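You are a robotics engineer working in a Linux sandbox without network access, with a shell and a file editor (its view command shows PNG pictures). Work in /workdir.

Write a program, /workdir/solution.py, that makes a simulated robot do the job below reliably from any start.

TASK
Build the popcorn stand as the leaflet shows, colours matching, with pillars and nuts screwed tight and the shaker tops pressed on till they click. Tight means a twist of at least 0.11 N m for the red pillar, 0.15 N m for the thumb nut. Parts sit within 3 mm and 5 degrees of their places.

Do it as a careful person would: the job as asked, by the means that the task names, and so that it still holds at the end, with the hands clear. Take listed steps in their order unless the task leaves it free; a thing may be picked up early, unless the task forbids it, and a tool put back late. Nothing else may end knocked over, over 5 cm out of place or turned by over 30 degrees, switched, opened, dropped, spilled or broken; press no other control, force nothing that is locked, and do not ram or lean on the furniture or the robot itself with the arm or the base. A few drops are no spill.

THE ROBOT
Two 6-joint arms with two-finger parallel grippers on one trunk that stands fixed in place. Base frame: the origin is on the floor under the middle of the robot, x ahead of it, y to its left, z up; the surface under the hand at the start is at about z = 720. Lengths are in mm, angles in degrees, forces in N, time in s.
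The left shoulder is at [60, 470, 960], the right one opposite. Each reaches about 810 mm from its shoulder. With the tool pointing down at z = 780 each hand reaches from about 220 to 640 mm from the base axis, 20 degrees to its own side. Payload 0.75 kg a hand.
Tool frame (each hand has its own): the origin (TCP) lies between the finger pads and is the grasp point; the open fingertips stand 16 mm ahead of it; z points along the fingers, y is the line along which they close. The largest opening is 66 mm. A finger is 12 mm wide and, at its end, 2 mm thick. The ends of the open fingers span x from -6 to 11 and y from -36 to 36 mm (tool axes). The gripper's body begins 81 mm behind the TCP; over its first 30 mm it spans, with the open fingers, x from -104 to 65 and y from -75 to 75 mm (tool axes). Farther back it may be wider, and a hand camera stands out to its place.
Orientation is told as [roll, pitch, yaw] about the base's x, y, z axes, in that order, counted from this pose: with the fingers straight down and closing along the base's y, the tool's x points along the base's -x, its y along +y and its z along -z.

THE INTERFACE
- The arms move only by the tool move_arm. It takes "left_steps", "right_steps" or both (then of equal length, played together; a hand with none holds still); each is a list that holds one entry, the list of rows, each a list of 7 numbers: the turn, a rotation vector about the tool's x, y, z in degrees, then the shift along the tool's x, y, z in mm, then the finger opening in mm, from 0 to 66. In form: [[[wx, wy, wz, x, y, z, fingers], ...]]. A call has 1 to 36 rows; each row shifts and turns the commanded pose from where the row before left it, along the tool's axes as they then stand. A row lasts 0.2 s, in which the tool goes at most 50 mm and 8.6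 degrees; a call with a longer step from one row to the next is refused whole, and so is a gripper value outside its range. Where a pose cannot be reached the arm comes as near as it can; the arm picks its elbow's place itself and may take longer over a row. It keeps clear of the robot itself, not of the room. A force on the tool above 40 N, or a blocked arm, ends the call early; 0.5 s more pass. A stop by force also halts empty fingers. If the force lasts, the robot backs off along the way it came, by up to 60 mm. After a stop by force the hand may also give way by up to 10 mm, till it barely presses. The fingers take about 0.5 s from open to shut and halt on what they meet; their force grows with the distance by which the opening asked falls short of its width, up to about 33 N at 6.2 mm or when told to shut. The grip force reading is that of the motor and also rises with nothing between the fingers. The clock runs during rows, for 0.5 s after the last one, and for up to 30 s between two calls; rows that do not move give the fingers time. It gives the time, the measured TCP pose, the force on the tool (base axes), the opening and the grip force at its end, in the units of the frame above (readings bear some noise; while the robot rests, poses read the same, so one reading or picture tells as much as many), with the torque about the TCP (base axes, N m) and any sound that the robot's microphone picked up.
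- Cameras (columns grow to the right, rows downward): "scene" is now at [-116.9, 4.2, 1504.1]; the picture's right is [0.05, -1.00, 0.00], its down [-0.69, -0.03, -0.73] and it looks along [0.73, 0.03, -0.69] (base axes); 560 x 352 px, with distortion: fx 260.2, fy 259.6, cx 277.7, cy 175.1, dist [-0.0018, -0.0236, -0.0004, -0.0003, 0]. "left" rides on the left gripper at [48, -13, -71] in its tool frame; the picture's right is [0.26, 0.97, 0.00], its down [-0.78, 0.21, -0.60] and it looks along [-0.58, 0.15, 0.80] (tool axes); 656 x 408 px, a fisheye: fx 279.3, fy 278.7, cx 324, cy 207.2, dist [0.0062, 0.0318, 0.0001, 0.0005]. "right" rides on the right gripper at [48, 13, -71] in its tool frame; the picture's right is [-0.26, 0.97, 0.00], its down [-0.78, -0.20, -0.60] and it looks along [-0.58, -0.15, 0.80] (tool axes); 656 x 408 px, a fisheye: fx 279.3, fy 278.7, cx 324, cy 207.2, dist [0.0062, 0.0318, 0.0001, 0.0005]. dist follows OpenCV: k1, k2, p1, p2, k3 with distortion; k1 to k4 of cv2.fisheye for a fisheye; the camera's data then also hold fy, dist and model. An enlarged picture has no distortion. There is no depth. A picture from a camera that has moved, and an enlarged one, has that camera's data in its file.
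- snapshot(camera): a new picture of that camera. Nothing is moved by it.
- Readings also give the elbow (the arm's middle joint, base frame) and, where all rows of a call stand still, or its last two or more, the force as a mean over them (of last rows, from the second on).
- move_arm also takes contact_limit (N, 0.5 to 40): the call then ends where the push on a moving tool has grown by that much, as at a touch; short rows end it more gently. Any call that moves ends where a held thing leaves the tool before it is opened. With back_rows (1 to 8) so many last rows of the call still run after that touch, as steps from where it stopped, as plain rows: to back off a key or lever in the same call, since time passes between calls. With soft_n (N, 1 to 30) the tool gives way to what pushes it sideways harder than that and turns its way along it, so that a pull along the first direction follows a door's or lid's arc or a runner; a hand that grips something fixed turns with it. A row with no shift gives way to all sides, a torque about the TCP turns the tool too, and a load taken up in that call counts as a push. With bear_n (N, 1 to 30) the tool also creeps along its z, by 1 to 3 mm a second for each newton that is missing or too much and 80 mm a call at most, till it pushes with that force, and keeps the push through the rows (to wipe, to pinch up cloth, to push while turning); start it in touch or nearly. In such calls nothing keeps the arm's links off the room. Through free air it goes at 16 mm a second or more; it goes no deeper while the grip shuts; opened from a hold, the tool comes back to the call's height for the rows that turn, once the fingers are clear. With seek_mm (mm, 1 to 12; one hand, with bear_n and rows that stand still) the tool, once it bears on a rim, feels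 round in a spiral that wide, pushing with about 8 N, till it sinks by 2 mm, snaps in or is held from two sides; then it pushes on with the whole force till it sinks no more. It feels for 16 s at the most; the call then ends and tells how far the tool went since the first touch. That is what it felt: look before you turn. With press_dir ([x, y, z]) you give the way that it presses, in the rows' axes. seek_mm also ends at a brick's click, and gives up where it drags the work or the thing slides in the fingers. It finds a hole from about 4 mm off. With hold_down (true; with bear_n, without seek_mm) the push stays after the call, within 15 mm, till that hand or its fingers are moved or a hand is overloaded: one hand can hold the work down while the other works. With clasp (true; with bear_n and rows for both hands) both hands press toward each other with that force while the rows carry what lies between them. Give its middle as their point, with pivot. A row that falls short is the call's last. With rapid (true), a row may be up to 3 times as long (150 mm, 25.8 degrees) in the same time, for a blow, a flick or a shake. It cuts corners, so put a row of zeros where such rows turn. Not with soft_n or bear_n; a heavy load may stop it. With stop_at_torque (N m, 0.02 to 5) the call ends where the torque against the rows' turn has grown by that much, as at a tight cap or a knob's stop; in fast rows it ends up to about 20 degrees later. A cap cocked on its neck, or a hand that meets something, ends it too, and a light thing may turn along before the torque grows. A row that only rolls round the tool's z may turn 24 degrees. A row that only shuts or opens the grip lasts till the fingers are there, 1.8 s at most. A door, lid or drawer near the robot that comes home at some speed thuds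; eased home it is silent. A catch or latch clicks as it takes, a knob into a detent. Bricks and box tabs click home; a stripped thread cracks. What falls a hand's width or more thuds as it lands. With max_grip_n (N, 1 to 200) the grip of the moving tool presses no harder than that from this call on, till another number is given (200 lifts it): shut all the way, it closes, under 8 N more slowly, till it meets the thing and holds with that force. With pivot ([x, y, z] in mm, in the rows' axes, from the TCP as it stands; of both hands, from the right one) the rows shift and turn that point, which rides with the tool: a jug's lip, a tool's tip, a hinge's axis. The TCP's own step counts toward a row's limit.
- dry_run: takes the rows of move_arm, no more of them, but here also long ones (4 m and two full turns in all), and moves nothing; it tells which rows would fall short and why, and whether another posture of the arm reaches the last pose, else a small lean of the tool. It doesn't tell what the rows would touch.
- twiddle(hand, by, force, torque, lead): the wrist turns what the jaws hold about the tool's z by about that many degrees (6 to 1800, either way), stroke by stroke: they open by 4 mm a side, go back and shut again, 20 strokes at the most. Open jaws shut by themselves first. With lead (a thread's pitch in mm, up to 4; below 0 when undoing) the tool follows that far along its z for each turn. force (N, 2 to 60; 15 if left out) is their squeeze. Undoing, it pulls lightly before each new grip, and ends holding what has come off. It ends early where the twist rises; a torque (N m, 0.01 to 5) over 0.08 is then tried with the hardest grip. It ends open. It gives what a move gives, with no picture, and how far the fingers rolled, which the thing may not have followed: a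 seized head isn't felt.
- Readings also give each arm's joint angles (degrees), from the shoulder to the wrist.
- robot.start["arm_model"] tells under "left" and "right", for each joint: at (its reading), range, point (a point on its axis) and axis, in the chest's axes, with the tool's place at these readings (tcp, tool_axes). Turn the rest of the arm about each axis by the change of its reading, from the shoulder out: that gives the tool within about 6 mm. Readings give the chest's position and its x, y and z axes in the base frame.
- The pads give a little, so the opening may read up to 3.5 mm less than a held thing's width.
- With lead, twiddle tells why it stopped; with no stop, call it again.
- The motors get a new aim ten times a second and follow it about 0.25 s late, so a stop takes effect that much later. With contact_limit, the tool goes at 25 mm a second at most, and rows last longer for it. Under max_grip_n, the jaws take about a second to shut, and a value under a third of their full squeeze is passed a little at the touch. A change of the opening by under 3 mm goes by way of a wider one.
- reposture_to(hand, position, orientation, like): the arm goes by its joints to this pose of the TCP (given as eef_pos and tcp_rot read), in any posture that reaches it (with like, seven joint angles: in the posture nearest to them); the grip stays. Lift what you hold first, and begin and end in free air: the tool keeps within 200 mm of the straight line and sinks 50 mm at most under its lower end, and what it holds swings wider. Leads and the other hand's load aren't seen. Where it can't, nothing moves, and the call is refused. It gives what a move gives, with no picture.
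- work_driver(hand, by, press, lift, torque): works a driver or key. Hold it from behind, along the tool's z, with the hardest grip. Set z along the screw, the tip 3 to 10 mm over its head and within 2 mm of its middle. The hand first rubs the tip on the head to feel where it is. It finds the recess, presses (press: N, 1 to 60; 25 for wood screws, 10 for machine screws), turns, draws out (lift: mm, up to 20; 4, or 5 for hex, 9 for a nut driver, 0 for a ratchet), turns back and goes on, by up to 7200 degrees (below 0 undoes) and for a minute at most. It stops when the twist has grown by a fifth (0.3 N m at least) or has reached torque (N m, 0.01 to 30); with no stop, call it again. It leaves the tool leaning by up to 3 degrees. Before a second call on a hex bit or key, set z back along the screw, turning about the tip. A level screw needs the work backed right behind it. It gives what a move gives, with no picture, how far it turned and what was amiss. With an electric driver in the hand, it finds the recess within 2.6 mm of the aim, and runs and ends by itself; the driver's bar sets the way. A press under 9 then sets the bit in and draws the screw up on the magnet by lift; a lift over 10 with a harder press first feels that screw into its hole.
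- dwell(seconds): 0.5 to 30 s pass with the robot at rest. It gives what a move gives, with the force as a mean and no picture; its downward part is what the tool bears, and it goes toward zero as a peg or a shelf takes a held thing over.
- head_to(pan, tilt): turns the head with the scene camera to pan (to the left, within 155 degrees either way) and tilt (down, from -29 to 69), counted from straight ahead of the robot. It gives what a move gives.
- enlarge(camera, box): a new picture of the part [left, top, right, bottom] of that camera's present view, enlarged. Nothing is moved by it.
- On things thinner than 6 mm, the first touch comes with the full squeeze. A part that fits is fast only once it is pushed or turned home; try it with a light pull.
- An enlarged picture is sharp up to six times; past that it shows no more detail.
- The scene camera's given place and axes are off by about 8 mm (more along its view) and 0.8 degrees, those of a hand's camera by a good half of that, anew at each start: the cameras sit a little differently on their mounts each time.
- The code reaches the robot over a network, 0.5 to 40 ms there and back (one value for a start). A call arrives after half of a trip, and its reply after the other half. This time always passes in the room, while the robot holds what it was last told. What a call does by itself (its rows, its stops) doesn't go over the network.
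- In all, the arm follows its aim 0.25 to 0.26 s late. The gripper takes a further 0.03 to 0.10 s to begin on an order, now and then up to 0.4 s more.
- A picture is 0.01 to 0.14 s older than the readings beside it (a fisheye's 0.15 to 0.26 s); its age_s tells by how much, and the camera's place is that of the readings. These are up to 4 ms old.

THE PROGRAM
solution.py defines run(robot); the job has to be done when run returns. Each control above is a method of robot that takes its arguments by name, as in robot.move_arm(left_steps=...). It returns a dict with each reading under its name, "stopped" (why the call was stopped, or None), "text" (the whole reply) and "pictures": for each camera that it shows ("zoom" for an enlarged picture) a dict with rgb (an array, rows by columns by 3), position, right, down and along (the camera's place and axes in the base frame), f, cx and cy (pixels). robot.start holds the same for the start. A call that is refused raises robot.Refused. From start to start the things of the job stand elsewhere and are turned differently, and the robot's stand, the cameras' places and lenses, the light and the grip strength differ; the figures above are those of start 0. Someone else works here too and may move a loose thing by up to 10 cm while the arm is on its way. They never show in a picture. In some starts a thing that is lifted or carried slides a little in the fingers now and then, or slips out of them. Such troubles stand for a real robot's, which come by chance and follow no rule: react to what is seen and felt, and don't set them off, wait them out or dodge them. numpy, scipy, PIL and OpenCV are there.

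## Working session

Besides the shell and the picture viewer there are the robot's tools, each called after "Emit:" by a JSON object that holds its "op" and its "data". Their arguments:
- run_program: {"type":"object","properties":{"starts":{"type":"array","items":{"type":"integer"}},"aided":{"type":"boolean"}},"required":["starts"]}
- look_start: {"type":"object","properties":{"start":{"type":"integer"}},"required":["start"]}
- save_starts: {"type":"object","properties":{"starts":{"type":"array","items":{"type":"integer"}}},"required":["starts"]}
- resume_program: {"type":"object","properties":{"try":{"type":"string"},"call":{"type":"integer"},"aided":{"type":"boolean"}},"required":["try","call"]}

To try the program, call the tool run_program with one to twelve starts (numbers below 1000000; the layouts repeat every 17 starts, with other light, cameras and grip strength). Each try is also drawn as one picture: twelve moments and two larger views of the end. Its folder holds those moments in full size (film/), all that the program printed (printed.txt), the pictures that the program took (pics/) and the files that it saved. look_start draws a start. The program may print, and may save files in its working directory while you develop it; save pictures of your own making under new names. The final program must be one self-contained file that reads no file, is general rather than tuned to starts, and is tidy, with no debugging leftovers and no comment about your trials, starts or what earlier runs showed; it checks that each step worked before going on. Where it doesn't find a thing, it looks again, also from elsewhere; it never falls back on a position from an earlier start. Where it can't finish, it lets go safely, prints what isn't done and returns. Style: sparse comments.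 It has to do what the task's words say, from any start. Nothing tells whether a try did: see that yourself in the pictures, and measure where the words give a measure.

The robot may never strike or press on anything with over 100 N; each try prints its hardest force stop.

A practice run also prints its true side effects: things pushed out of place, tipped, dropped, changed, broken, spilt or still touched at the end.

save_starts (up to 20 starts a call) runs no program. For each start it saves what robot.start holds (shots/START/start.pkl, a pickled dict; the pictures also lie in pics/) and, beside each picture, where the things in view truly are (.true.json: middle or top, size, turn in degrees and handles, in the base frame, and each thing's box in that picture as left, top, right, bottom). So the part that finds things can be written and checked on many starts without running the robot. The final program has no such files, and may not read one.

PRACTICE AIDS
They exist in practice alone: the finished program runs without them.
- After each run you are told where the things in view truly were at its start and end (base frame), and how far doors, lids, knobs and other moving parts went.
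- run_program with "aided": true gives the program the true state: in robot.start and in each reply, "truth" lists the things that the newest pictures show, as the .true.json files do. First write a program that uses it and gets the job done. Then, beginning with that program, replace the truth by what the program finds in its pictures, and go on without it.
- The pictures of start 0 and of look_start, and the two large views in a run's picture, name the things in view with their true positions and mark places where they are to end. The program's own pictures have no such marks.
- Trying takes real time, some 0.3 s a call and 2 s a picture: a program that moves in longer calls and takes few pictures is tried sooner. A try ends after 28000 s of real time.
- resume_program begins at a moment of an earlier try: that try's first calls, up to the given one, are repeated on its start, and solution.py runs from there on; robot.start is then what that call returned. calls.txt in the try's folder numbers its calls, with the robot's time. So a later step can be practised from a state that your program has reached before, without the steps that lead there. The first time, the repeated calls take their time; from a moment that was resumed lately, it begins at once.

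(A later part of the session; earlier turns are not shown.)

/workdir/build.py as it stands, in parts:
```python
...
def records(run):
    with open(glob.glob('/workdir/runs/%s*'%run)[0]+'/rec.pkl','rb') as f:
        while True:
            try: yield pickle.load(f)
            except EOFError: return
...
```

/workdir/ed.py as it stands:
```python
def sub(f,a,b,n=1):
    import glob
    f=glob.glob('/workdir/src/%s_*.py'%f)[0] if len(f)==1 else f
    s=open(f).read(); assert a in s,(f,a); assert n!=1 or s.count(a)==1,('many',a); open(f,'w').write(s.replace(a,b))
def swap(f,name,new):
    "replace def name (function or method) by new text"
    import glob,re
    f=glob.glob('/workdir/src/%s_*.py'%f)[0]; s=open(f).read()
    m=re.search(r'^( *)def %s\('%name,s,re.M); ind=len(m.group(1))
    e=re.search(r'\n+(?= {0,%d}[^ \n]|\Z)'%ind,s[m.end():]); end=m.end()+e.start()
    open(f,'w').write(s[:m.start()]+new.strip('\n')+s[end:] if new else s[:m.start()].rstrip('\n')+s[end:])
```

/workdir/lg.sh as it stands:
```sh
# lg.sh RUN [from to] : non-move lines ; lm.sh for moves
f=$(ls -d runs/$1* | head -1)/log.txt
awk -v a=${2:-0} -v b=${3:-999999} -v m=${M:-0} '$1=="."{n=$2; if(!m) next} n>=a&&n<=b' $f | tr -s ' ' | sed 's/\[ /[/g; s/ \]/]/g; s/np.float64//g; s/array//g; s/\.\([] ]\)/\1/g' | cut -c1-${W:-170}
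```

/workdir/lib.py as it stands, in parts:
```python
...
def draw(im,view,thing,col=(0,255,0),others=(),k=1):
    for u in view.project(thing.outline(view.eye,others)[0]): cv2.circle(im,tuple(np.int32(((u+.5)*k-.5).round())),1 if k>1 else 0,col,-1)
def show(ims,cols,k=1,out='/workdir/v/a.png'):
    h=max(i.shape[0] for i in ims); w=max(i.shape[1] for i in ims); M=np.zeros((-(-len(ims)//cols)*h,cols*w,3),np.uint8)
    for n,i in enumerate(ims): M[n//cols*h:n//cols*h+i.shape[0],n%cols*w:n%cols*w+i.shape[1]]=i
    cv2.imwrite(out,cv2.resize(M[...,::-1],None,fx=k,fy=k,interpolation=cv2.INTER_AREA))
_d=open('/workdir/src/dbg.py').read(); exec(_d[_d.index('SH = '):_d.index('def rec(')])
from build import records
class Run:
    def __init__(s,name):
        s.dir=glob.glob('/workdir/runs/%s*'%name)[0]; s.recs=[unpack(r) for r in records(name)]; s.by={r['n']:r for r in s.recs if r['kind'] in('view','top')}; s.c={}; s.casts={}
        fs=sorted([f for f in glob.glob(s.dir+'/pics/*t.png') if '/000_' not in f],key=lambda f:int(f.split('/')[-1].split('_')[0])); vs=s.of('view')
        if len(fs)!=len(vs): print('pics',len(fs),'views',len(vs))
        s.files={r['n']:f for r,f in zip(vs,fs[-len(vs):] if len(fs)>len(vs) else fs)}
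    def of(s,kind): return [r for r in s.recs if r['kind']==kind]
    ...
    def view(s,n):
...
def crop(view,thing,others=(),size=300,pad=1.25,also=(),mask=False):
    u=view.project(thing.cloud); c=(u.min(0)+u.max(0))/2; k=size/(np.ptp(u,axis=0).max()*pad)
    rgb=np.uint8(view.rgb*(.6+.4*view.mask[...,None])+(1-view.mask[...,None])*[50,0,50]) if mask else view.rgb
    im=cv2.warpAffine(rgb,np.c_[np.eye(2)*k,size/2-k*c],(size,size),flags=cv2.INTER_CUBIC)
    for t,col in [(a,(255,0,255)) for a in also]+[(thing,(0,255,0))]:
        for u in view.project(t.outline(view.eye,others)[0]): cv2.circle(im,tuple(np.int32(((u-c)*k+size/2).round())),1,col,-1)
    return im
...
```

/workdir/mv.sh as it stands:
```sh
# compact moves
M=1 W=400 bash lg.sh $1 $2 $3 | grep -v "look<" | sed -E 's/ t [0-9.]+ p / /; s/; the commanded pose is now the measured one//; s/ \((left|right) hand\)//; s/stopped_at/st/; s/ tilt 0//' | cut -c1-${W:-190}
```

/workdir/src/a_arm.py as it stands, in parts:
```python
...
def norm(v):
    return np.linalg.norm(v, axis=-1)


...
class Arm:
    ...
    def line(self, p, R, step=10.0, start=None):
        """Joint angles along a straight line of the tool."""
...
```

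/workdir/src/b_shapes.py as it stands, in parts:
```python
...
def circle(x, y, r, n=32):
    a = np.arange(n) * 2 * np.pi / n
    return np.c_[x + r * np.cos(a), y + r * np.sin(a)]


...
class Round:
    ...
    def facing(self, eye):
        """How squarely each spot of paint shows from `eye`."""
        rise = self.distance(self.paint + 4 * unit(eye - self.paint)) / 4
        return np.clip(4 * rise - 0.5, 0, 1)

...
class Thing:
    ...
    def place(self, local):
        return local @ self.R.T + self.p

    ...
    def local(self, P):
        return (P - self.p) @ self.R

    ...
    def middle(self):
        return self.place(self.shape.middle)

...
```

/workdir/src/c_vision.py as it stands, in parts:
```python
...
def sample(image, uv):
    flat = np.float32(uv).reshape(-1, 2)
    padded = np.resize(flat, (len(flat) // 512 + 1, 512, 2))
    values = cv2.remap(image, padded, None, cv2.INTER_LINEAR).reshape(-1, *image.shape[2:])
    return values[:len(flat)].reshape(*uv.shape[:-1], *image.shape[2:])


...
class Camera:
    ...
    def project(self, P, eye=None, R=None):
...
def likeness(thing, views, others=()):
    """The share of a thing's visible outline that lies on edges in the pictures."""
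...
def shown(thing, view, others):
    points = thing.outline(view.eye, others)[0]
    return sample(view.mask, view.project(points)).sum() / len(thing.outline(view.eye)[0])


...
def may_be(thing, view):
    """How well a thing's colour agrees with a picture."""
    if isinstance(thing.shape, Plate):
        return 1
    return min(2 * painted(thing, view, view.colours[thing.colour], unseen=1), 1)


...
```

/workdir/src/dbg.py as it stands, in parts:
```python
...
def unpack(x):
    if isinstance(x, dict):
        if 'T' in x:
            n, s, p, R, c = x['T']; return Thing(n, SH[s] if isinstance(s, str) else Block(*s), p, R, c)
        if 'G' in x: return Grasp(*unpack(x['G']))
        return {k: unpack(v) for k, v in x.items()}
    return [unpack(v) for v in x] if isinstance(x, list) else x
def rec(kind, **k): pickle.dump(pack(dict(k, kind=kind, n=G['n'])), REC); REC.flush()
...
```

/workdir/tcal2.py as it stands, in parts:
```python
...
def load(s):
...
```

```bash
cd /workdir && export OMP_NUM_THREADS=1 OPENBLAS_NUM_THREADS=1; python tp.py 041 pillar | tr '\n' ' ' | sed 's/ 10\([23][0-9] [lr]\)/\n10\1/g' | tr -s ' '; echo; python - <<'E'
from lib import *
for d in sorted(glob.glob('runs/041*')):
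    recs=[r for r in records(d[5:]) if r['kind']=='move']; o=[]
    for side in ('left','right'):
        a=[m['torque'][2] for m in recs if m['side']==side and m['who'][:2]==['roll','regrip']]
        b=[m['torque'][2] for m in recs if m['side']==side and m['who'][:2]==['roll','stroke'] and m['raw'][5]>125 and m['p'][2]<790]
        c=[m['torque'][2] for m in recs if m['side']==side and m['who'][:2]==['roll','stroke'] and m['raw'][5]>125 and m['p'][2]>790]
        o.append('air %.3f+-%.3f pillar %.3f nut %.3f'%(np.mean(a),np.std(a),np.median(b),np.median(c)))
    print(d[-4:],' | '.join(o))
E
```

```text
1023 l F33 '' b-91 G w23.5 b-91 -141:2 -139:29 -136:41 -136:36 -136:39 -136:31 -136:32 -136:33 -136:47 G w23.5 b-91 -136:1 -136:33 -135:34 -135:38 -136:32 -136:30 -135:34 -135:37 -135:36
1023 r F34 '' b-94 G w23.4 b-94 -6:3 -3:21 0:16 1:24 1:34 1:33 1:28 1:23 1:35 G w23.5 b-94 1:0 1:31 1:24 1:29 1:35 1:37 1:25 1:31 1:34
1024 l F31 '' b-88 G w23.7 b-88 -13:0 -10:9 -7:25 -5:21 -1:22 1:20 1:23 1:22 1:23 G w23.7 b-88 1:-8 1:33 1:23 1:28 1:29 1:36 1:25 1:27 1:28
1024 r F31 '' b-89 G w23.7 b-89 0:-3 0:23 0:28 0:22 0:13 0:23 0:27 0:17 0:19 G w23.7 b-89 0:-2 0:24 0:32 0:26 0:18 0:28 0:31 0:29 0:15
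1026 l F33 '' b-90 G w23.2 b-90 -8:1 -5:23 -2:25 0:40 0:33 0:17 0:37 0:42 0:27 G w23.6 b-90 0:4 1:28 1:38 0:32 0:33 0:22 0:28 1:33 1:43
1026 r F33 '' b-92 G w23.4 b-92 -6:-1 -4:20 -1:20 -1:30 -1:33 -1:42 -1:29 -1:30 -1:35 G w23.6 b-92 -1:-10 -1:23 -1:33 -1:33 -1:37 -1:41 -1:31 -1:29 -1:32
1027 l F33 '' b-92 G w23.4 b-91 34:6 36:26 40:19 43:33 43:31 43:22 43:21 43:38 43:38 G w23.4 b-91 43:6 43:26 43:31 43:43 43:38 43:22 43:31 43:30 43:35
1027 r F33 '' b-93 G w23.4 b-93 -3:-11 -1:14 0:38 0:25 0:20 0:24 0:33 0:32 0:24 G w23.4 b-93 0:2 0:29 0:36 0:29 0:21 0:28 0:34 0:31 0:23
1028 l F33 '' b-87 G w23.5 b-87 -8:-3 -7:24 -7:25 -5:29 -2:18 0:28 0:38 0:22 0:21 G w23.5 b-87 0:-4 0:32 0:30 0:22 0:22 -1:33 -1:31 0:19 0:17
1028 r F33 '' b-90 G w23.5 b-90 -8:-1 -8:8 -5:27 -2:29 0:34 0:26 0:31 0:26 0:28 G w23.5 b-90 0:1 0:25 0:33 0:24 0:28 0:33 0:33 0:28 0:28
1030 l F21 '' b-87 G w23.8 b-87 0:-5 0:12 0:17 0:17 0:21 0:24 0:13 0:27 0:11 G w23.8 b-87 0:-1 0:19 0:24 0:23 0:12 0:20 0:15 0:23 0:17
1030 r F21 '' b-89 G w23.8 b-89 0:5 0:13 0:15 0:19 0:24 0:14 0:13 0:17 0:18 G w23.8 b-89 0:-5 0:18 0:19 0:28 0:23 0:18 0:17 0:25 0:25
1031 l F32 '' b-90 G w23.4 b-90 -139:1 -136:18 -133:25 -130:30 -126:20 -125:37 -125:33 -125:20 -125:26 G w23.4 b-90 -125:-4 -125:25 -125:20 -125:20 -125:23 -125:32 -125:27 -125:23 -125:23
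1031 r F32 '' b-94 G w23.4 b-93 -10:5 -9:15 -5:30 -2:27 0:33 0:29 0:24 0:23 0:28 G w23.4 b-93 0:7 -1:19 -1:25 -1:24 0:29 0:36 0:22 0:16 0:28
1035 l F22 '' b-88 G w23.7 b-88 -9:-2 -8:20 -5:16 -1:19 -1:14 -1:12 -1:6 -1:15 -1:27 G w23.7 b-88 -1:7 -1:7 -1:23 -1:22 -1:16 -1:22 -1:11 -1:16 -1:25
1035 r F22 '' b-91 G w23.7 b-90 -7:-3 -4:16 -1:18 0:16 0:9 0:14 0:23 0:19 0:15 G w23.7 b-91 0:-4 0:12 0:27 0:21 0:11 0:15 0:19 0:28 0:14 
1023 air -0.003+-0.040 pillar 0.055 nut 0.060 | air -0.023+-0.029 pillar 0.030 nut nan
1024 air 0.008+-0.035 pillar 0.050 nut 0.050 | air 0.026+-0.041 pillar 0.100 nut 0.040
1026 air -0.005+-0.033 pillar 0.050 nut 0.035 | air 0.006+-0.032 pillar 0.070 nut 0.040
1027 air 0.020+-0.024 pillar 0.070 nut 0.040 | air -0.006+-0.041 pillar 0.080 nut 0.075
1028 air -0.007+-0.034 pillar 0.040 nut 0.050 | air -0.009+-0.042 pillar 0.040 nut 0.020
1030 air 0.004+-0.035 pillar 0.060 nut 0.020 | air 0.018+-0.053 pillar -0.010 nut 0.010
1031 air -0.007+-0.035 pillar 0.045 nut 0.070 | air -0.022+-0.039 pillar 0.050 nut 0.015
1035 air 0.001+-0.049 pillar 0.060 nut 0.030 | air -0.001+-0.037 pillar 0.020 nut 0.050
numpy/_core/fromnumeric.py:3860: RuntimeWarning: Mean of empty slice.
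  return _methods._mean(a, axis=axis, dtype=dtype,
numpy/_core/_methods.py:144: RuntimeWarning: invalid value encountered in scalar divide
  ret = ret.dtype.type(ret / rcount)
```

```bash
cd /workdir && export OMP_NUM_THREADS=1 OPENBLAS_NUM_THREADS=1; python sm.py 041 | cut -c1-1500; bash lg.sh 041_start1023 870 980 | grep -v "base\|top\|shaker\|tub"
```

```text
== runs/041_start1023
get_bearings 0@0 | take_stock 81@124 ?93:right nut 0.22 e483 | place_base 93@139 shift(yellow top) shift(blue top) ?159:right nut 0.20 e549 drag | left pillar 180@277 shift(left pillar) | right pillar 360@471 shift(right pillar) | rack 539@667 peck2 | left nut 606@732 | right nut 863@951 ?879:right nut 0.24 e182 ?879:right nut 0.24 e182 shift(right nut)! ?891:sign 0.97 e79 shift(sign) **894 the sign is no longer where it was | right nut 894@1015 shift(right nut) **907 the right nut is no longer where it was | right nut 907@1043 shift(right nut) **934 the right nut is no longer where it was | right nut 934@1082 shift(right nut) **961 the right nut is no longer where it was | right nut 961@1122 shift(right nut)! **978 the right nut cannot be reached | right nut 978@1153 shift(right nut)! **989 the right nut cannot be reached | right nut 989@1174 shift(right nut)! **999 the right nut cannot be reached | right nut 999@1194 shift(right nut)! **1010 the right nut cannot be reached | right nut 1010@1215 shift(right nut)! **1022 the right nut cannot be reached | right nut 1022@1235 shift(right nut)! **1032 the right nut cannot be reached | retire 1032@1255 | END 1033 1260.5 2038 MB 314 cpu 156
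== runs/041_start1024
get_bearings 0@0 | take_stock 83@128 ?95:right nut 0.29 e545 | place_base 95@143 shift(blue top) shift(red shaker) shift(left nut) ?201:right nut 0.32 e913 drag ?236:right nut 0.33 e914 drag | left pillar 256@393 peck2 | right pillar 409@549 shift(right pillar)! shift(sign) shift(right pillar) | rack 615@786 | left nut 666@838 | right nut 898@1048 shift(right nut) | sign 1173@1325 drag | blue tub 1273@1436 shift(blue tub) shift(blue tub) | yellow tub 1388@1579 | red tub 1439@1633 | blue shaker 1488@1682 shift(blue shaker) | yellow shaker 1562@1759 | red shaker 1606@1807 | blue top 1645@1846 | yellow top 1690@1890 shift(yellow top) | red top 1763@1967 | review 1805@2007 doubtful {'red shaker'} | red shaker 1814@2025 | retire 1817@2030 | END 1818 2037.1 3537 MB 314 cpu 209
== runs/041_start1026
get_bearings 0@0 | take_stock 79@131 ?91:right nut 0.35 e801 | place_base 91@146 shift(blue shaker) ?130:right nut 0.35 e817 drag ?165:right nut 0.41 e499 drag | left pillar 187@335 | right pillar 326@482 shift(right pillar) | rack 511@683 | left nut 561@734 stop779 | right nut 784@945 ?801:right nut 0.39 e119 ?801:right nut 0.39 e119 shift(right nut)! shift(sign) shift(right nut) | sign 1083@1283 seat 0.91 (2 -0 7) a2.4 | blue tub 1157@1362 shift(blue tub) | yellow tub 1231@1448 | red tub 1274@1494 | blue shaker 1328@1553 | yellow shaker 1370@1597 | red shaker 1406@1639 shift(red shaker) | blue top 1476@1717 shift(blue top) | yellow top 1549@1794 shift(yellow top) | red top 1623@1882 | review 1666@1923 doubtful {'blue tub'} | blue tub 1675@1939 | retire 1678@1944 | END 1679 1949.7 3400 MB 314 cpu 238
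== runs/041_start1027
get_bearings 0@0 | take_stock 76@121 | place_base 88@137 shift(yellow top) **99 the yellow top is no longer where it was | place_base 99@162 shift(right nut) shift(yellow top) drag drag | left pillar 247@325 | right pillar 403@488 shift(right pillar) | rack 581@694 seat 0.9 (0 -1 -0) a5.3 | left nut 632@746 | right nut 875@968 | sign 1119@1211 | blue tub 1184@1285 ?1188:blue tub 0.25 e1 shift(blue tub) peck2 | yellow tub 1281@1395 | red tub 1324@1441 | blue shaker 1368@1485 shift(blue shaker) shift(blue shaker) | yellow shaker 1470@1610 | red shaker 1508@1657 | blue top 1554@1703 | yellow top 1597@1747 | red top 1647@1795 | review 1686@1835 doubtful {'yellow shaker'} | yellow shaker 1697@1856 seat 0.74 (-1 0 1) a9.1 | retire 1704@1864 | END 1705 1870.6 3152 MB 316 cpu 150
== runs/041_start1028
get_bearings 0@0 | take_stock 77@126 ?89:blue top 0.14 e4 | place_base 89@142 shift(red top) ?115:blue tub 0.32 e22 ?127:blue top 0.14 e-1 shift(red shaker) shift(right nut) ?207:blue top 0.14 e5 drag ?241:blue top 0.15 e5 drag | left pillar 264@354 | right pillar 409@510 ?417:right pillar 0.49 e3 shift(right pillar) | rack 588@718 | left nut 637@771 | right nut 853@972 | sign 1068@1189 ?1076:sign 0.72 e14 peck16 **1264 the sign does not go into its place | sign 1276@1361 peck16 | blue tub 1501@1551 | yellow tub 1538@1595 | red tub 1589@1647 seat 0.38 (0 -0 0) a2.1 | blue shaker 1635@1700 ?1638:blue shaker 0.19 e4 ?1647:blue shaker 0.34 e3 ?1662:blue shaker 0.35 e2 ?1666:blue shaker 0.01 e410 shift(blue shaker) | yellow shaker 1744@1820 | red shaker 1783@1861 | blue top 1828@1904 shift(blue top) seat 0.78 (0 -0 1) a3.5 | yellow top 1898@1981 shift(yellow top) | red top 1979@2058 | review 2025@2101 doubtful set() | retire 2036@2122 | END 2037 2128.2 3531 MB 314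 cpu 187
== runs/041_start1030
get_bearings 0@0 | take_stock 79@126 | place_base 91@141 shift(red top) shift(right nut) drag drag | left pillar 230@311 | right pillar 367@455 shift(right pillar) | rack 558@667 | left nut 605@717 | right nut 852@935 | sign 1068@1157 | blue tub 1131@1230 | yellow tub 1185@1285 | red tub 1229@1331 shift(red tub) | blue shaker 1305@1417 shift(blue shaker) | yellow shaker 1382@1501 | red shaker 1426@1547 shift(red shaker) peck4 | blue top 1525@1645 | yellow top 1575@1694 seat 0.84 (1 -1 1) a3.3 | red top 1616@1737 | review 1663@1784 doubtful set() | retire 1669@1797 | END 1670 1806.1 3153 MB 313 cpu 131
== runs/041_start1031
get_bearings 0@0 | take_stock 75@114 ?87:blue tub 0.49 e3 | place_base 87@128 shift(blue top) shift(red shaker) drag drag drag | left pillar 254@343 | right pillar 414@502 shift(right pillar) | rack 595@717 seat 0.81 (1 -1 -1) a3.4 | left nut 644@769 | right nut 852@972 shift(right nut) **1063 the right nut is not between the fingers | right nut 1066@1223 drag | sign 1469@1498 seat 0.69 (-0 -0 0) a5.5 **1533 the sign is not home and fast | sign 1533@1570 | blue tub 1543@1589 ?1547:blue tub 0.41 e2 seat 0.89 (-1 0 3) a0.3 | yellow tub 1603@1657 shift(yellow tub)! shift(red tub) shift(yellow tub) **1642 a place is out of reach | yellow tub 1642@1715 shift(yellow tub) | red tub 1726@1814 | blue shaker 1771@1866 | yellow shaker 1811@1904 | red shaker 1848@1945 | blue top 1887@1984 seat 0.85 (-1 -0 -0) a3.1 | yellow top 1928@2024 | red top 1974@2072 seat 0.81 (1 -1 1) a3.2 | review 2021@2118 doubtful {'blue tub'} | blue tub 2031@2138 seat 0.4 (-0 0 1) a1.6 seat 0.41 (-1 -0 1) a0.5 **2037 the blue tub is not in its place | blue tub 2037@2147 ?2049:blue tub 0.29 e2 ?2064:blue tub 0.24 e2 ?2069:blue tub 0.06 e361 ?2072:blue tub 0.00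 e1 **2124 the blue tub is nowhere to be seen | blue tub 2124@2267 **2144 a place is out of reach | blue tub 2144@2319 ?2153:blue tub 0.20 e3 **2167 a place is out of reach | blue tub 2167@2354 ?2176:blue tub 0.23 e2 ?2182:blue tub 0.31 e4 ?2197:blue tub 0.18 e2 ?2201:blue tub 0.02 e353 **2257 the blue tub is nowhere to be seen | blue tub 2257@2458 ?2270:b
== runs/041_start1035
get_bearings 0@0 | take_stock 79@126 | place_base 91@140 shift(red top) shift(left nut) shift(right nut) drag | left pillar 212@304 peck2 | right pillar 361@456 shift(right pillar) | rack 530@650 | left nut 582@704 stop798 | right nut 803@917 | sign 1050@1154 | blue tub 1111@1226 shift(blue tub) | yellow tub 1200@1325 ?1203:yellow tub 0.33 e6 ?1209:yellow tub 0.13 e7 seat 0.63 (1 0 0) a3.6 | red tub 1269@1394 shift(red tub) | blue shaker 1343@1483 shift(blue shaker) | yellow shaker 1417@1567 | red shaker 1465@1621 **1472 a place is out of reach | red shaker 1472@1632 | blue top 1520@1696 seat 0.76 (0 0 0) a5.1 seat 0.84 (0 -1 2) a12.9 seat 0.88 (-0 -1 3) a7.4 **1562 the blue top is not in its place | blue top 1562@1743 **1593 the blue top has swung round in the fingers | blue top 1604@1820 shift(blue top) ?1649:blue top 0.32 e55 ?1655:blue top 0.40 e54 ?1667:blue top 0.62 e46 ?1667:blue top 0.71 e46 **1711 the blue top is not home and fast | blue top 1714@2004 seat 0.75 (1 1 0) a3.9 seat 0.77 (1 -0 0) a5.8 **1745 the blue top is not home and fast | blue top 1748@2050 seat 0.76 (0 1 0) a4.2 seat 0.89 (-0 -0 1) a13.2 **1784 the blue top is not home and fast | blue top 1784@2094 seat 0.73 (-0 -1 2) a15.0 seat 0.92 (-0 0 4) a10.6 **1796 the blue top is not in its place | blue top 1796@2119 **1826 the blue top is not in the hand as it should be | blue top 1837@2193 ?1856:blue top 0.37 e56 ?1862:blue top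 0.47 e55 ?1865:blue top 0.34 e56 ?1877:blue top 0.75 e46 **1939 the blue top i
 spot 882 right nut 0.95 [714.3 328.1 729.8] tilt 0 ERR [-2.7 -1.9 -0.2] tilt 0
 fit 888 spot right nut 0.95 d [-2 1.1 1.5] r [-0.4 0.5 -0] ERR [-4.7 -0.9 1.6] tilt 0
 spot 888 right nut 0.95 [712.3 329.1 731.6] tilt 1 ERR [-4.7 -0.9 1.6] tilt 0
 shift right nut None
 fit 891 spot sign 0.60 d [-4.8 0.1 -0.1] r [-0.1 0.9 2.5] ERR [-9 -1.1 -2.2] tilt 2 yaw 2.2
 spot 891 sign 0.97 [682.4 215.1 772.5] tilt 96 ERR [24.4 -79.9 -2.5] tilt 2 yaw -0.2
 fit 891 spot right nut 0.76 d [-0.3 0.4 -0.3] r [0.1 -0.1 0] ERR [-5 -0.5 1.3] tilt 0
 spot 891 right nut 0.76 [712 329.5 731.3] tilt 1 ERR [-5 -0.5 1.3] tilt 0
 shift sign ('left', (4.2), ([325., 430., 729]), 0)
 fit 894 grip sign 0.28 d [-1.9 2.3 5.2] r [0.7 0.4 0.4] ERR [22.6 -77.6 2.6] tilt 2 yaw 0.2
SETBACK 894 the sign is no longer where it was
STEP 894 t 1015.7 real 1699 mount right nut
 fit 904 spot right nut 0.97 d [0.4 -0.1 0.1] r [-0.2 0.3 -0] ERR [-4.7 -0.6 1.4] tilt 0
 spot 904 right nut 0.97 [712.3 329.4 731.4] tilt 1 ERR [-4.7 -0.6 1.4] tilt 0
 shift right nut ('left', (2.0), ([475., -65., 730]), 0)
 fit 907 grip right nut 0.24 d [-1.7 -1.4 -0.2] r [0 -0 0] ERR [347.6 234 -70.9] tilt 0
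SETBACK 907 the right nut is no longer where it was
STEP 907 t 1043.6 real 1735 mount right nut
 spot 921 right nut 0.91 [713.5 328.7 731.2] tilt 0 ERR [-3.5 -1.3 1.2] tilt 0
 fit 925 spot right nut 0.96 d [-0.9 1.1 -0] r [-0 -0 -0] ERR [-4.4 -0.2 1.2] tilt 0
 spot 925 right nut 0.96 [712.6 329.8 731.2] tilt 0 ERR [-4.4 -0.2 1.2] tilt 0
 shift right nut ('left', (2.0), ([475., -65., 730]), 0)
 fit 928 grip right nut 0.62 d [13.6 4.7 1.4] r [-0.1 -0 -0] ERR [-4.8 -1.5 2.6] tilt 0
 fit 934 grip right nut 0.36 d [0.7 0.2 -0.5] r [-0.1 -0 -0] ERR [-32 -15.4 2.1] tilt 0
SETBACK 934 the right nut is no longer where it was
STEP 934 t 1082.0 real 1792 mount right nut
 spot 948 right nut 0.86 [754.4 349.5 732.2] tilt 0 ERR [-4.6 -0.5 2.2] tilt 0
 fit 952 spot right nut 0.79 d [-0.5 -0 -0.2] r [-0.2 -0.2 -0] ERR [-5.1 -0.5 2] tilt 0
 spot 952 right nut 0.79 [753.9 349.5 732] tilt 0 ERR [-5.1 -0.5 2] tilt 0
 shift right nut ('left', (3.6), ([460., 475., 730]), 0)
 fit 956 grip right nut 0.52 d [5 0.6 0.3] r [-0.1 -0.1 -0] ERR [-4.1 -0.9 2.3] tilt 0
 fit 961 grip right nut 0.26 d [4.4 -0.3 5.4] r [-0 -0 -0] ERR [-23.6 -6.2 7.7] tilt 0
SETBACK 961 the right nut is no longer where it was
STEP 961 t 1122.5 real 1850 mount right nut
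 spot 974 right nut 0.70 [785.2 355.6 731.5] tilt 0 ERR [-4.8 -1.4 1.5] tilt 0
 fit 978 spot right nut 0.72 d [0.1 0 -0.2] r [-0.1 -0.1 0] ERR [-4.6 -1.4 1.3] tilt 0
 spot 978 right nut 0.76 [785.8 355.3 729.6] tilt 0 ERR [-4.2 -1.7 -0.4] tilt 0
 shift right nut None
SETBACK 978 the right nut cannot be reached
STEP 978 t 1153.7 real 1900 mount right nut
```

```bash
cd /workdir && export OMP_NUM_THREADS=1 OPENBLAS_NUM_THREADS=1 && python - <<'E'
from lib import *
R=Run('041_start1023'); ims=[]
for n in (891,):
    r=[r for r in R.of('spot') if r['n']==n][0]; v=R.view(n); im=v.rgb.copy(); draw(im,v,r['found']); draw(im,v,r['thing'],(255,0,255)); ims.append(im)
ims.append(R.view(907).rgb)
R=Run('041_start1028')
for n in (1076,):
    r=[r for r in R.of('spot') if r['n']==n][0]; v=R.view(n); im=v.rgb.copy(); draw(im,v,r['found']); draw(im,v,r['thing'],(255,0,255)); ims.append(im)
F=[r for r in R.of('fit') if r['n']>1120][:3]; v=R.view(F[0]['n']); im=v.rgb.copy()
for f in F: draw(im,v,f['found'])
ims.append(im)
show(ims,2,0.8)
E
bash lg.sh 041_start1028 1076 1150 | grep -v "sight base"
```

```text
 fit 1079 grip sign 0.96 d [-7.1 -13.1 -1.3] r [0.9 2.6 1.6] ERR [-1.1 1.3 -1.3] tilt 2 yaw 0.3
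 fit 1083 grip sign 0.93 d [-0.2 0.2 0.1] r [0 0.8 0] ERR [-1.2 1.5 -1.2] tilt 2 yaw 0.3
 fit 1090 check_hold sign 0.99 d [2.2 0.4 0.5] r [0.3 3.2 -0] ERR [-0.3 0.7 -0.7] tilt 0 yaw 0.7
 fit 1093 check_hold sign 0.98 d [0.7 0.1 0] r [0 -0.2 -0] ERR [0.2 0.6 1.2] tilt 1 yaw 0.5
 fit 1093 sight rack 0.76 d [0.3 0 -0.2] r [-0.1 -0 -0.1] ERR [-3 0.5 1.1] tilt 0 yaw 0.4
 fit 1096 check_hold sign 0.98 d [0.8 0.1 0.1] r [0 -0.2 -0] ERR [0.9 1.1 1.2] tilt 0 yaw 0.6
 fit 1096 sight rack 0.79 d [0.4 0.1 -0.3] r [-0.1 -0.1 -0.2] ERR [-2.6 0.9 0.8] tilt 0 yaw 0.5
 insert sign 0 [345.38 -29.55 823.1]
 fit 1105 check_hold sign 0.94 d [0.7 0.1 0.1] r [-0 0.2 -0] ERR [0.7 0.9 1.3] tilt 1 yaw 0.7
 fit 1105 sight rack 0.79 d [0.1 0.1 -0.1] r [-0.1 -0 -0.2] ERR [-2.3 0.8 0.9] tilt 0 yaw 0.5
 insert sign 1 [345.69 -29.61 823.09]
 fit 1113 check_hold sign 0.98 d [0.8 0.1 0.1] r [-0 0.1 -0] ERR [0.6 1.4 0.3] tilt 1 yaw 0.4
 fit 1113 sight rack 0.78 d [0.2 0.1 -0.1] r [-0.1 -0 -0.3] ERR [-2.4 1 0.5] tilt 0 yaw 0.5
 insert sign 2 [345.09 -29.26 822.7]
 fit 1122 check_hold sign 0.91 d [0.8 0.1 0.1] r [-0 0.1 -0] ERR [0.1 0.8 0.8] tilt 0 yaw 0.4
 fit 1122 sight rack 0.74 d [0.2 0.1 -0.1] r [-0.1 -0 -0.2] ERR [-2.4 0.7 0.7] tilt 0 yaw 0.4
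 insert sign 3 [345.52 -29.74 822.94]
 fit 1134 check_hold sign 0.92 d [0.8 0.1 0.1] r [-0 0.1 -0] ERR [0.2 1 1.2] tilt 1 yaw 0.3
 fit 1134 sight rack 0.79 d [0.1 0.1 -0.1] r [-0.1 -0 -0.2] ERR [-2.5 0.8 0.9] tilt 0 yaw 0.5
 insert sign 4 [345.47 -30.04 823.17]
 fit 1143 check_hold sign 0.98 d [0.8 0.1 0.1] r [-0 -0.2 -0] ERR [1 1.1 1.1] tilt 1 yaw 0.6
 fit 1143 sight rack 0.78 d [0.2 0.1 -0.1] r [-0.1 -0 -0.2] ERR [-2.4 1.2 1] tilt 0 yaw 0.5
 insert sign 5 [345.55 -29.32 823.27]
 fit 1151 check_hold sign 0.98 d [0.8 0.1 0.1] r [-0 -0.1 -0] ERR [0.8 1 0.9] tilt 0 yaw 0.5
 fit 1151 sight rack 0.80 d [0.2 0.1 -0.2] r [-0.1 -0.1 -0.2] ERR [-2.6 0.8 1.1] tilt 0 yaw 0.5
 insert sign 6 [345.96 -29.18 823.38]Traceback (most recent call last):
  File "<stdin>", line 2, in <module>
  File "/workdir/lib.py", line 21, in __init__
    s.dir=glob.glob('/workdir/runs/%s*'%name)[0]; s.recs=[unpack(r) for r in records(name)]; s.by={r['n']:r for r in s.recs if r['kind'] in('view','top')}; s.c={}; s.casts={}
                                                          ~~~~~~^^^
  File "<string>", line 15, in unpack
TypeError: cannot unpack non-iterable numpy.float64 object
```

View /workdir/v/a.png

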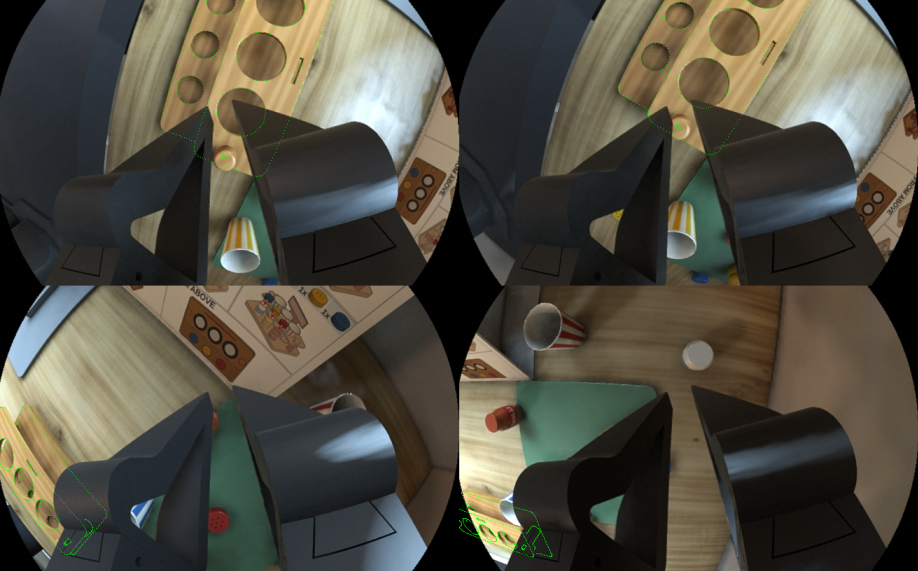

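```bash
cd /workdir && export OMP_NUM_THREADS=1 OPENBLAS_NUM_THREADS=1 && python - <<'E'
from ed import *
sub('src/dbg.py',"        if 'T' in x:","        if 'T' in x and len(x) == 1:")
from lib import *
R=Run('041_start1023'); ims=[]
print(sorted(os.listdir(R.dir+'/pics'))[-8:], R.of('view')[-1]['n'], len(R.of('probe')))
E
python - <<'E'
from ed import *
sub('/workdir/lib.py',"vs=s.of('view')","vs=[r for r in s.recs if r['kind'] in('view','probe')]")
from lib import *
R=Run('041_start1023'); ims=[]
for n in (891,):
    r=[r for r in R.of('spot') if r['n']==n][0]; v=R.view(n); im=v.rgb.copy(); draw(im,v,r['found']); draw(im,v,r['thing'],(255,0,255)); ims.append(im)
ims.append(R.view(907).rgb)
R=Run('041_start1028')
for n in (1076,):
    r=[r for r in R.of('spot') if r['n']==n][0]; v=R.view(n); im=v.rgb.copy(); draw(im,v,r['found']); draw(im,v,r['thing'],(255,0,255)); ims.append(im)
F=[r for r in R.of('fit') if r['n']>1120][:3]; v=R.view(F[0]['n']); im=v.rgb.copy()
for f in F[::2]: draw(im,v,f['found'])
ims.append(im)
show(ims,2,0.8)
E
```

```text
pics 222 views 129
['980_left.json', '980_left.png', '986_left.json', '986_left.png', '992_right.json', '992_right.png', '997_left.json', '997_left.png'] 1032 93
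```

View /workdir/v/a.png

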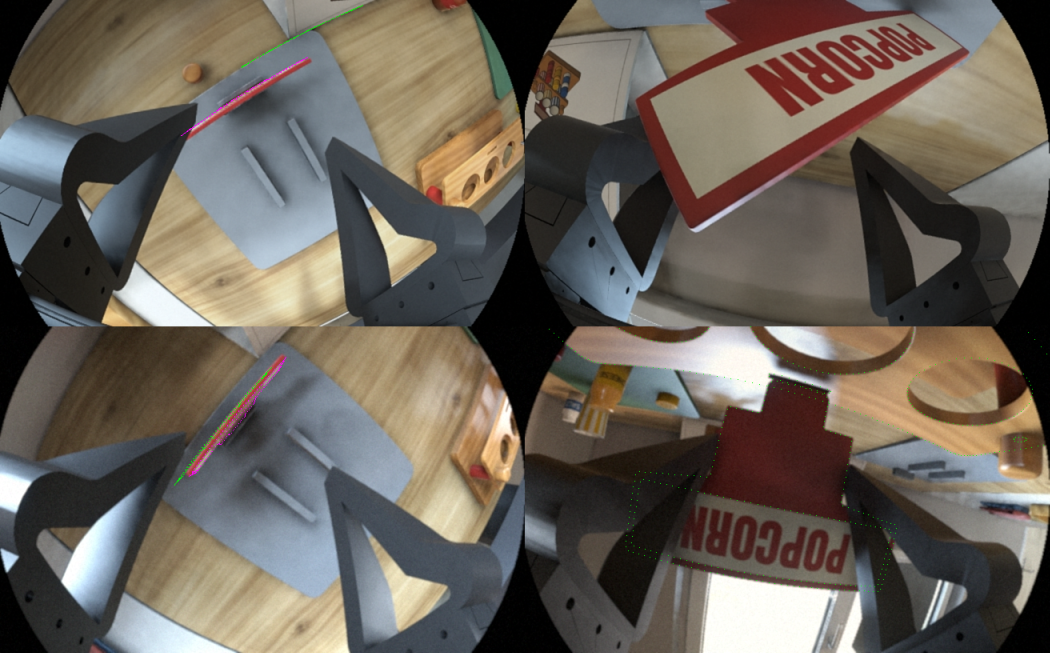

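```bash
cd /workdir && export OMP_NUM_THREADS=1 OPENBLAS_NUM_THREADS=1 && bash lg.sh 041_start1028 1090 1106 | grep "sight base"; bash mv.sh 041_start1028 1097 1104 | grep -v "fit\|insert"; bash lg.sh 041_start1028 1076 1500 | grep insert | awk '{printf "%s %s %s; ", $3,$4,$5}'; echo; for s in 24 26 27 30 31 35; do grep -B3 -m1 "insert sign" runs/041_start10$s/log.txt | sed -E 's/.*(check_hold|sight) (\S+) (\S+) .*ERR/\2 \3/' | tr -s ' ' | tr '\n' ' ' | cut -c1-200; echo; done; python - <<'E'
from lib import *
R=Run('041_start1028'); ims=[]
F=[r for r in R.of('fit') if r['n']>1120][:3]; v=R.view(F[0]['n']); k=3
im=cv2.resize(v.rgb,None,fx=k,fy=k,interpolation=cv2.INTER_CUBIC)
for f,c in zip(F[::2],((0,255,0),(0,0,255))): draw(im,v,f['found'],c,k=k)
show([im[:420,500:1500]],1); print(v.eye, [ (t['name'],t['centre']) for t in v.rec['truth'][:3]])
E
```

```text
 fit 1093 sight base 0.65 d [1.1 0.3 0.9] r [0.2 0 0.3] ERR [-3.4 -0.6 0.4] tilt 0 yaw 0.5
 fit 1096 sight base 0.69 d [0.2 0.3 0.7] r [0.3 0.1 0.2] ERR [-3.1 -0.3 0.2] tilt 0 yaw 0.7
 fit 1105 sight base 0.70 d [0.8 -0.1 0.5] r [0.3 -0 -0] ERR [-2.4 -0.3 -0] tilt 0 yaw 0.7
0 [345.38 -29.55; 1 [345.69 -29.61; 2 [345.09 -29.26; 3 [345.52 -29.74; 4 [345.47 -30.04; 5 [345.55 -29.32; 6 [345.96 -29.18; 7 [345.51 -29.72; 8 [344.69 -29.74; 9 [345.41 -29.62; 10 [346.45 -29.94; 11 [345.58 -29.59; 12 [344.85 -29.1; 13 [345.36 -29.59; 14 [344.82 -30.34; 15 [345.31 -29.58; 0 [345.37 -29.42; 1 [345.15 -29.68; 2 [344.43 -29.46; 3 [344.98 -29.52; 4 [344.92 -29.85; 5 [345.09 -29.46; 6 [345.73 -29.26; 7 [345.15 -29.7; 8 [344.04 -29.82; 9 [345.08 -29.61; 10 [345.95 -29.97; 11 [345.3 -29.51; 12 [344.76 -29.06; 13 [345.33 -29.47; 14 [344.43 -30.16; 15 [344.99 -29.48; 
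sign 0.93 [ 7.1 -1.1 2.3] tilt 0 yaw -0.1 base 0.83 [ 5.1 -1. 0.6] tilt 0 yaw 0.3 rack 0.89 [ 6.1 -0.9 1.6] tilt 0 yaw 0.2  insert sign 0 [371.23 -32.14 823.79] 

sign 0.94 [ 3.3 -3. -0.8] tilt 0 yaw -0.5 base 0.88 [ 1.7 -2.4 -1.5] tilt 0 yaw -0.1 rack 0.93 [ 2.6 -2.3 -0.6] tilt 0 yaw -0.1  insert sign 0 [374.09 -33.08 821.96] 

sign 1.00 [ 1.4 -1.2 0.8] tilt 1 yaw -0.4 base 0.83 [-0.7 -0.9 0. ] tilt 0 yaw -0.2 rack 0.87 [-0.3 -0.7 0.8] tilt 0 yaw 0.5  insert sign 0 [361.33 -36.67 822.88] 

sign 0.99 [-2. 0.2 0.5] tilt 0 yaw -0.1 base 0.82 [-4. -0. 0.1] tilt 0 yaw 0.2 rack 0.90 [-3.3 0.9 0.8] tilt 0 yaw -0.2  insert sign 0 [372.41 -21.43 821.84] 

sign 0.99 [ 4.4 -1.9 0.5] tilt 0 yaw 0.2 base 0.77 [ 1.9 -2.6 -0.5] tilt 0 yaw 0.2 rack 0.84 [ 2. -2.3 0.3] tilt 0 yaw -0.0  insert sign 0 [370.26 -32.8 822.64] 

sign 0.97 [7.2 3.6 0.6] tilt 1 yaw 0.7 base 0.88 [ 5.6 2.8 -0.3] tilt 0 yaw -0.1 rack 0.96 [5.8 3.1 0.6] tilt 0 yaw 0.8  insert sign 0 [360.54 -18.82 821.26] 

[260.43 -42.12 849.8 ] [('popcorn stand base', [298.0, -29.0, 736.0]), ('tub rack', [328.0, -30.0, 788.0]), ('popcorn sign', [358.0, -30.0, 842.0])]
```

View /workdir/v/a.png

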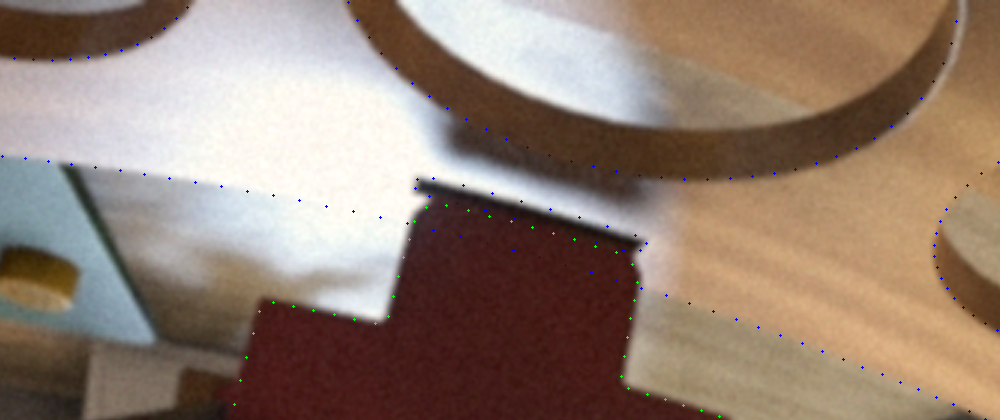

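```bash
cd /workdir && export OMP_NUM_THREADS=1 OPENBLAS_NUM_THREADS=1; python - <<'E'
from lib import *
import lib
ims=[]
for run,n,name in (('1031',2034,'blue tub'),('1031',2037,'blue tub'),('1031',1547,'blue tub'),('1027',1188,'blue tub'),('1035',1203,'yellow tub'),('1028',1638,'blue shaker'),('1028',1647,'blue shaker'),('1028',1632,'red tub')):
    R=Run('041_start'+run)
    c=[r for r in R.recs if r['kind'] in('fit','spot') and abs(r['n']-n)<3 and r['thing'].name==name]
    r=c[0]; v=R.view(r['views'][0]); f=r['found']
    px=v.project(f.place(f.shape.paint)); fa=f.shape.facing(f.local(v.eye))>0.5
    col=(sample(v.image,px)-v.cast)[fa]/[1,2.5,1.5]
    print(run,r['n'],name,r['kind'],'%.2f'%r['score'],'may %.2f'%may_be(f,v),'n',fa.sum(),'cast',v.cast,'red',np.percentile(col[:,1],[10,50,90]) if fa.any() else 0,'blue',np.percentile(col[:,2],[10,50,90]) if fa.any() else 0)
    ims.append(crop(v,f,size=240,pad=1.6))
show(ims,4)
E
```

```text
1031 2034 blue tub fit 0.75 may 0.53 n 0 cast [ 4.8  -0.18  0.18] red 0 blue 0
1031 2037 blue tub fit 0.92 may 0.44 n 0 cast [ 4.8  -0.18  0.18] red 0 blue 0
1031 1547 blue tub fit 0.80 may 0.20 n 6 cast [ 4.8  -0.18  0.18] red [-0.06 -0.03 -0.02] blue [0.02 0.04 0.06]
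1027 1188 blue tub fit 0.82 may 0.31 n 10 cast [ 5.05 -0.02 -0.05] red [-0.04  0.11  0.17] blue [-0.21 -0.09  0.12]
1035 1203 yellow tub fit 0.73 may 0.45 n 3 cast [ 4.8  -0.11 -0.  ] red [-0.06 -0.06  0.07] blue [-0.3   0.05  0.06]
1028 1638 blue shaker fit 0.81 may 0.24 n 7 cast [ 4.87 -0.03  0.02] red [-0.06 -0.04  0.  ] blue [0.07 0.11 0.14]
1028 1647 blue shaker fit 0.82 may 0.42 n 8 cast [ 4.87 -0.03  0.02] red [-0.12 -0.07 -0.02] blue [0.12 0.16 0.2 ]
1028 1632 red tub fit 0.73 may 0.52 n 0 cast [ 4.87 -0.03  0.02] red 0 blue 0
```

View /workdir/v/a.png

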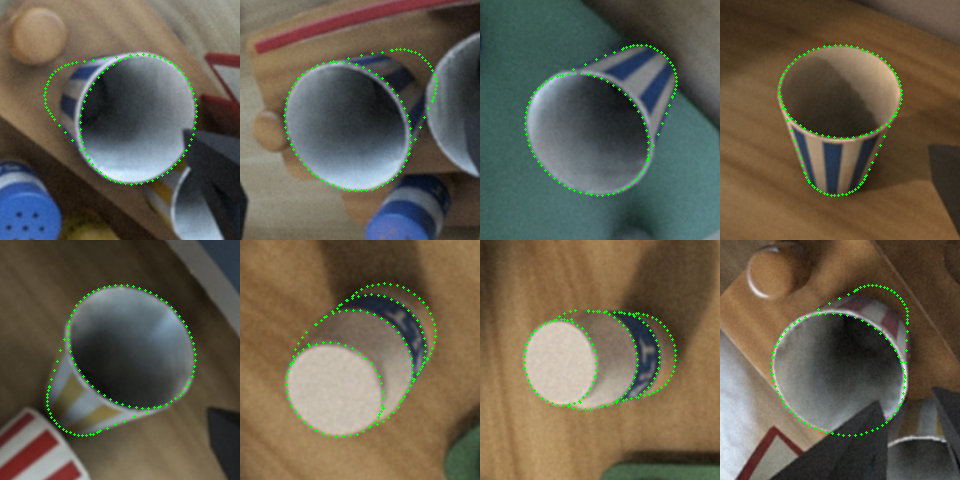

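```bash
cd /workdir && export OMP_NUM_THREADS=1 OPENBLAS_NUM_THREADS=1 && cat > tcol2.py <<'E'
from lib import *
out=[]
for d in sorted(glob.glob('runs/%s*'%sys.argv[1])):
    if not os.path.exists(d+'/rec.pkl'): continue
    R=Run(d[5:])
    if not R.of('cal'): continue
    for r in R.of('spot'):
        f=r['found']
        if not isinstance(f.shape,Round) or not r['true'] or norm(f.middle-r['true']['centre'])>13 or f.middle[2]>778: continue
        try: v=R.view(r['views'][0])
        except Exception: continue
        if likeness(f,[v],r['known'])<0.5 or shown(f,v,r['known'])<0.8: continue
        px=v.project(f.place(f.shape.paint))
        out.append((d[5:],r['n'],f.name,v.fisheye is None,(sample(v.image,px)-v.cast)/[1,2.5,1.5],f.shape.facing(f.local(v.eye))*sample(v.mask,px)))
pickle.dump(out,open('/tmp/col%s.pkl'%sys.argv[1],'wb')); print(len(out))
E
(python tcol2.py 041; python tcol2.py 035) & (python tcol2.py 040; python tcol2.py 036); wait
```

```text
705
742
177
342
```

```bash
cd /workdir && export OMP_NUM_THREADS=1 OPENBLAS_NUM_THREADS=1 && cat > tcol3.py <<'E'
from lib import *
D=sum((pickle.load(open('/tmp/col%s.pkl'%k,'rb')) for k in('035','036','040','041')),[])
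ims=[]
for kind in ('tub','shaker','top'):
    im=np.full((400,400,3),255,np.uint8)
    P=lambda r,b:(int(160+r*150),int(160-b*150))
    for g in np.arange(-1.5,1.6,.25): cv2.line(im,P(g,-2),P(g,2),(200,200,200) if g else (0,0,0)); cv2.line(im,P(-2,g),P(2,g),(200,200,200) if g else (0,0,0))
    for run,n,name,mos,c,w in D:
        if not name.endswith(kind) or w.sum()<2: continue
        c=c[w>0.3]
        if len(c)<2: continue
        col=name.split()[0]; ax={'blue':[0,-.6,.8],'red':[0,1,0],'yellow':[0,0,-1]}[col]
        o=np.argsort(c@ax); x=c[o[int(len(o)*(0.85 if kind=='tub' else .6))]]
        cv2.circle(im,P(x[1],x[2]),1+mos,{'blue':(0,0,255),'red':(255,0,0),'yellow':(190,160,0)}[col],1)
    ims.append(im)
if __name__=='__main__': show(ims,3,0.9)
E
python tcol3.py
```

```text
(no output)
```

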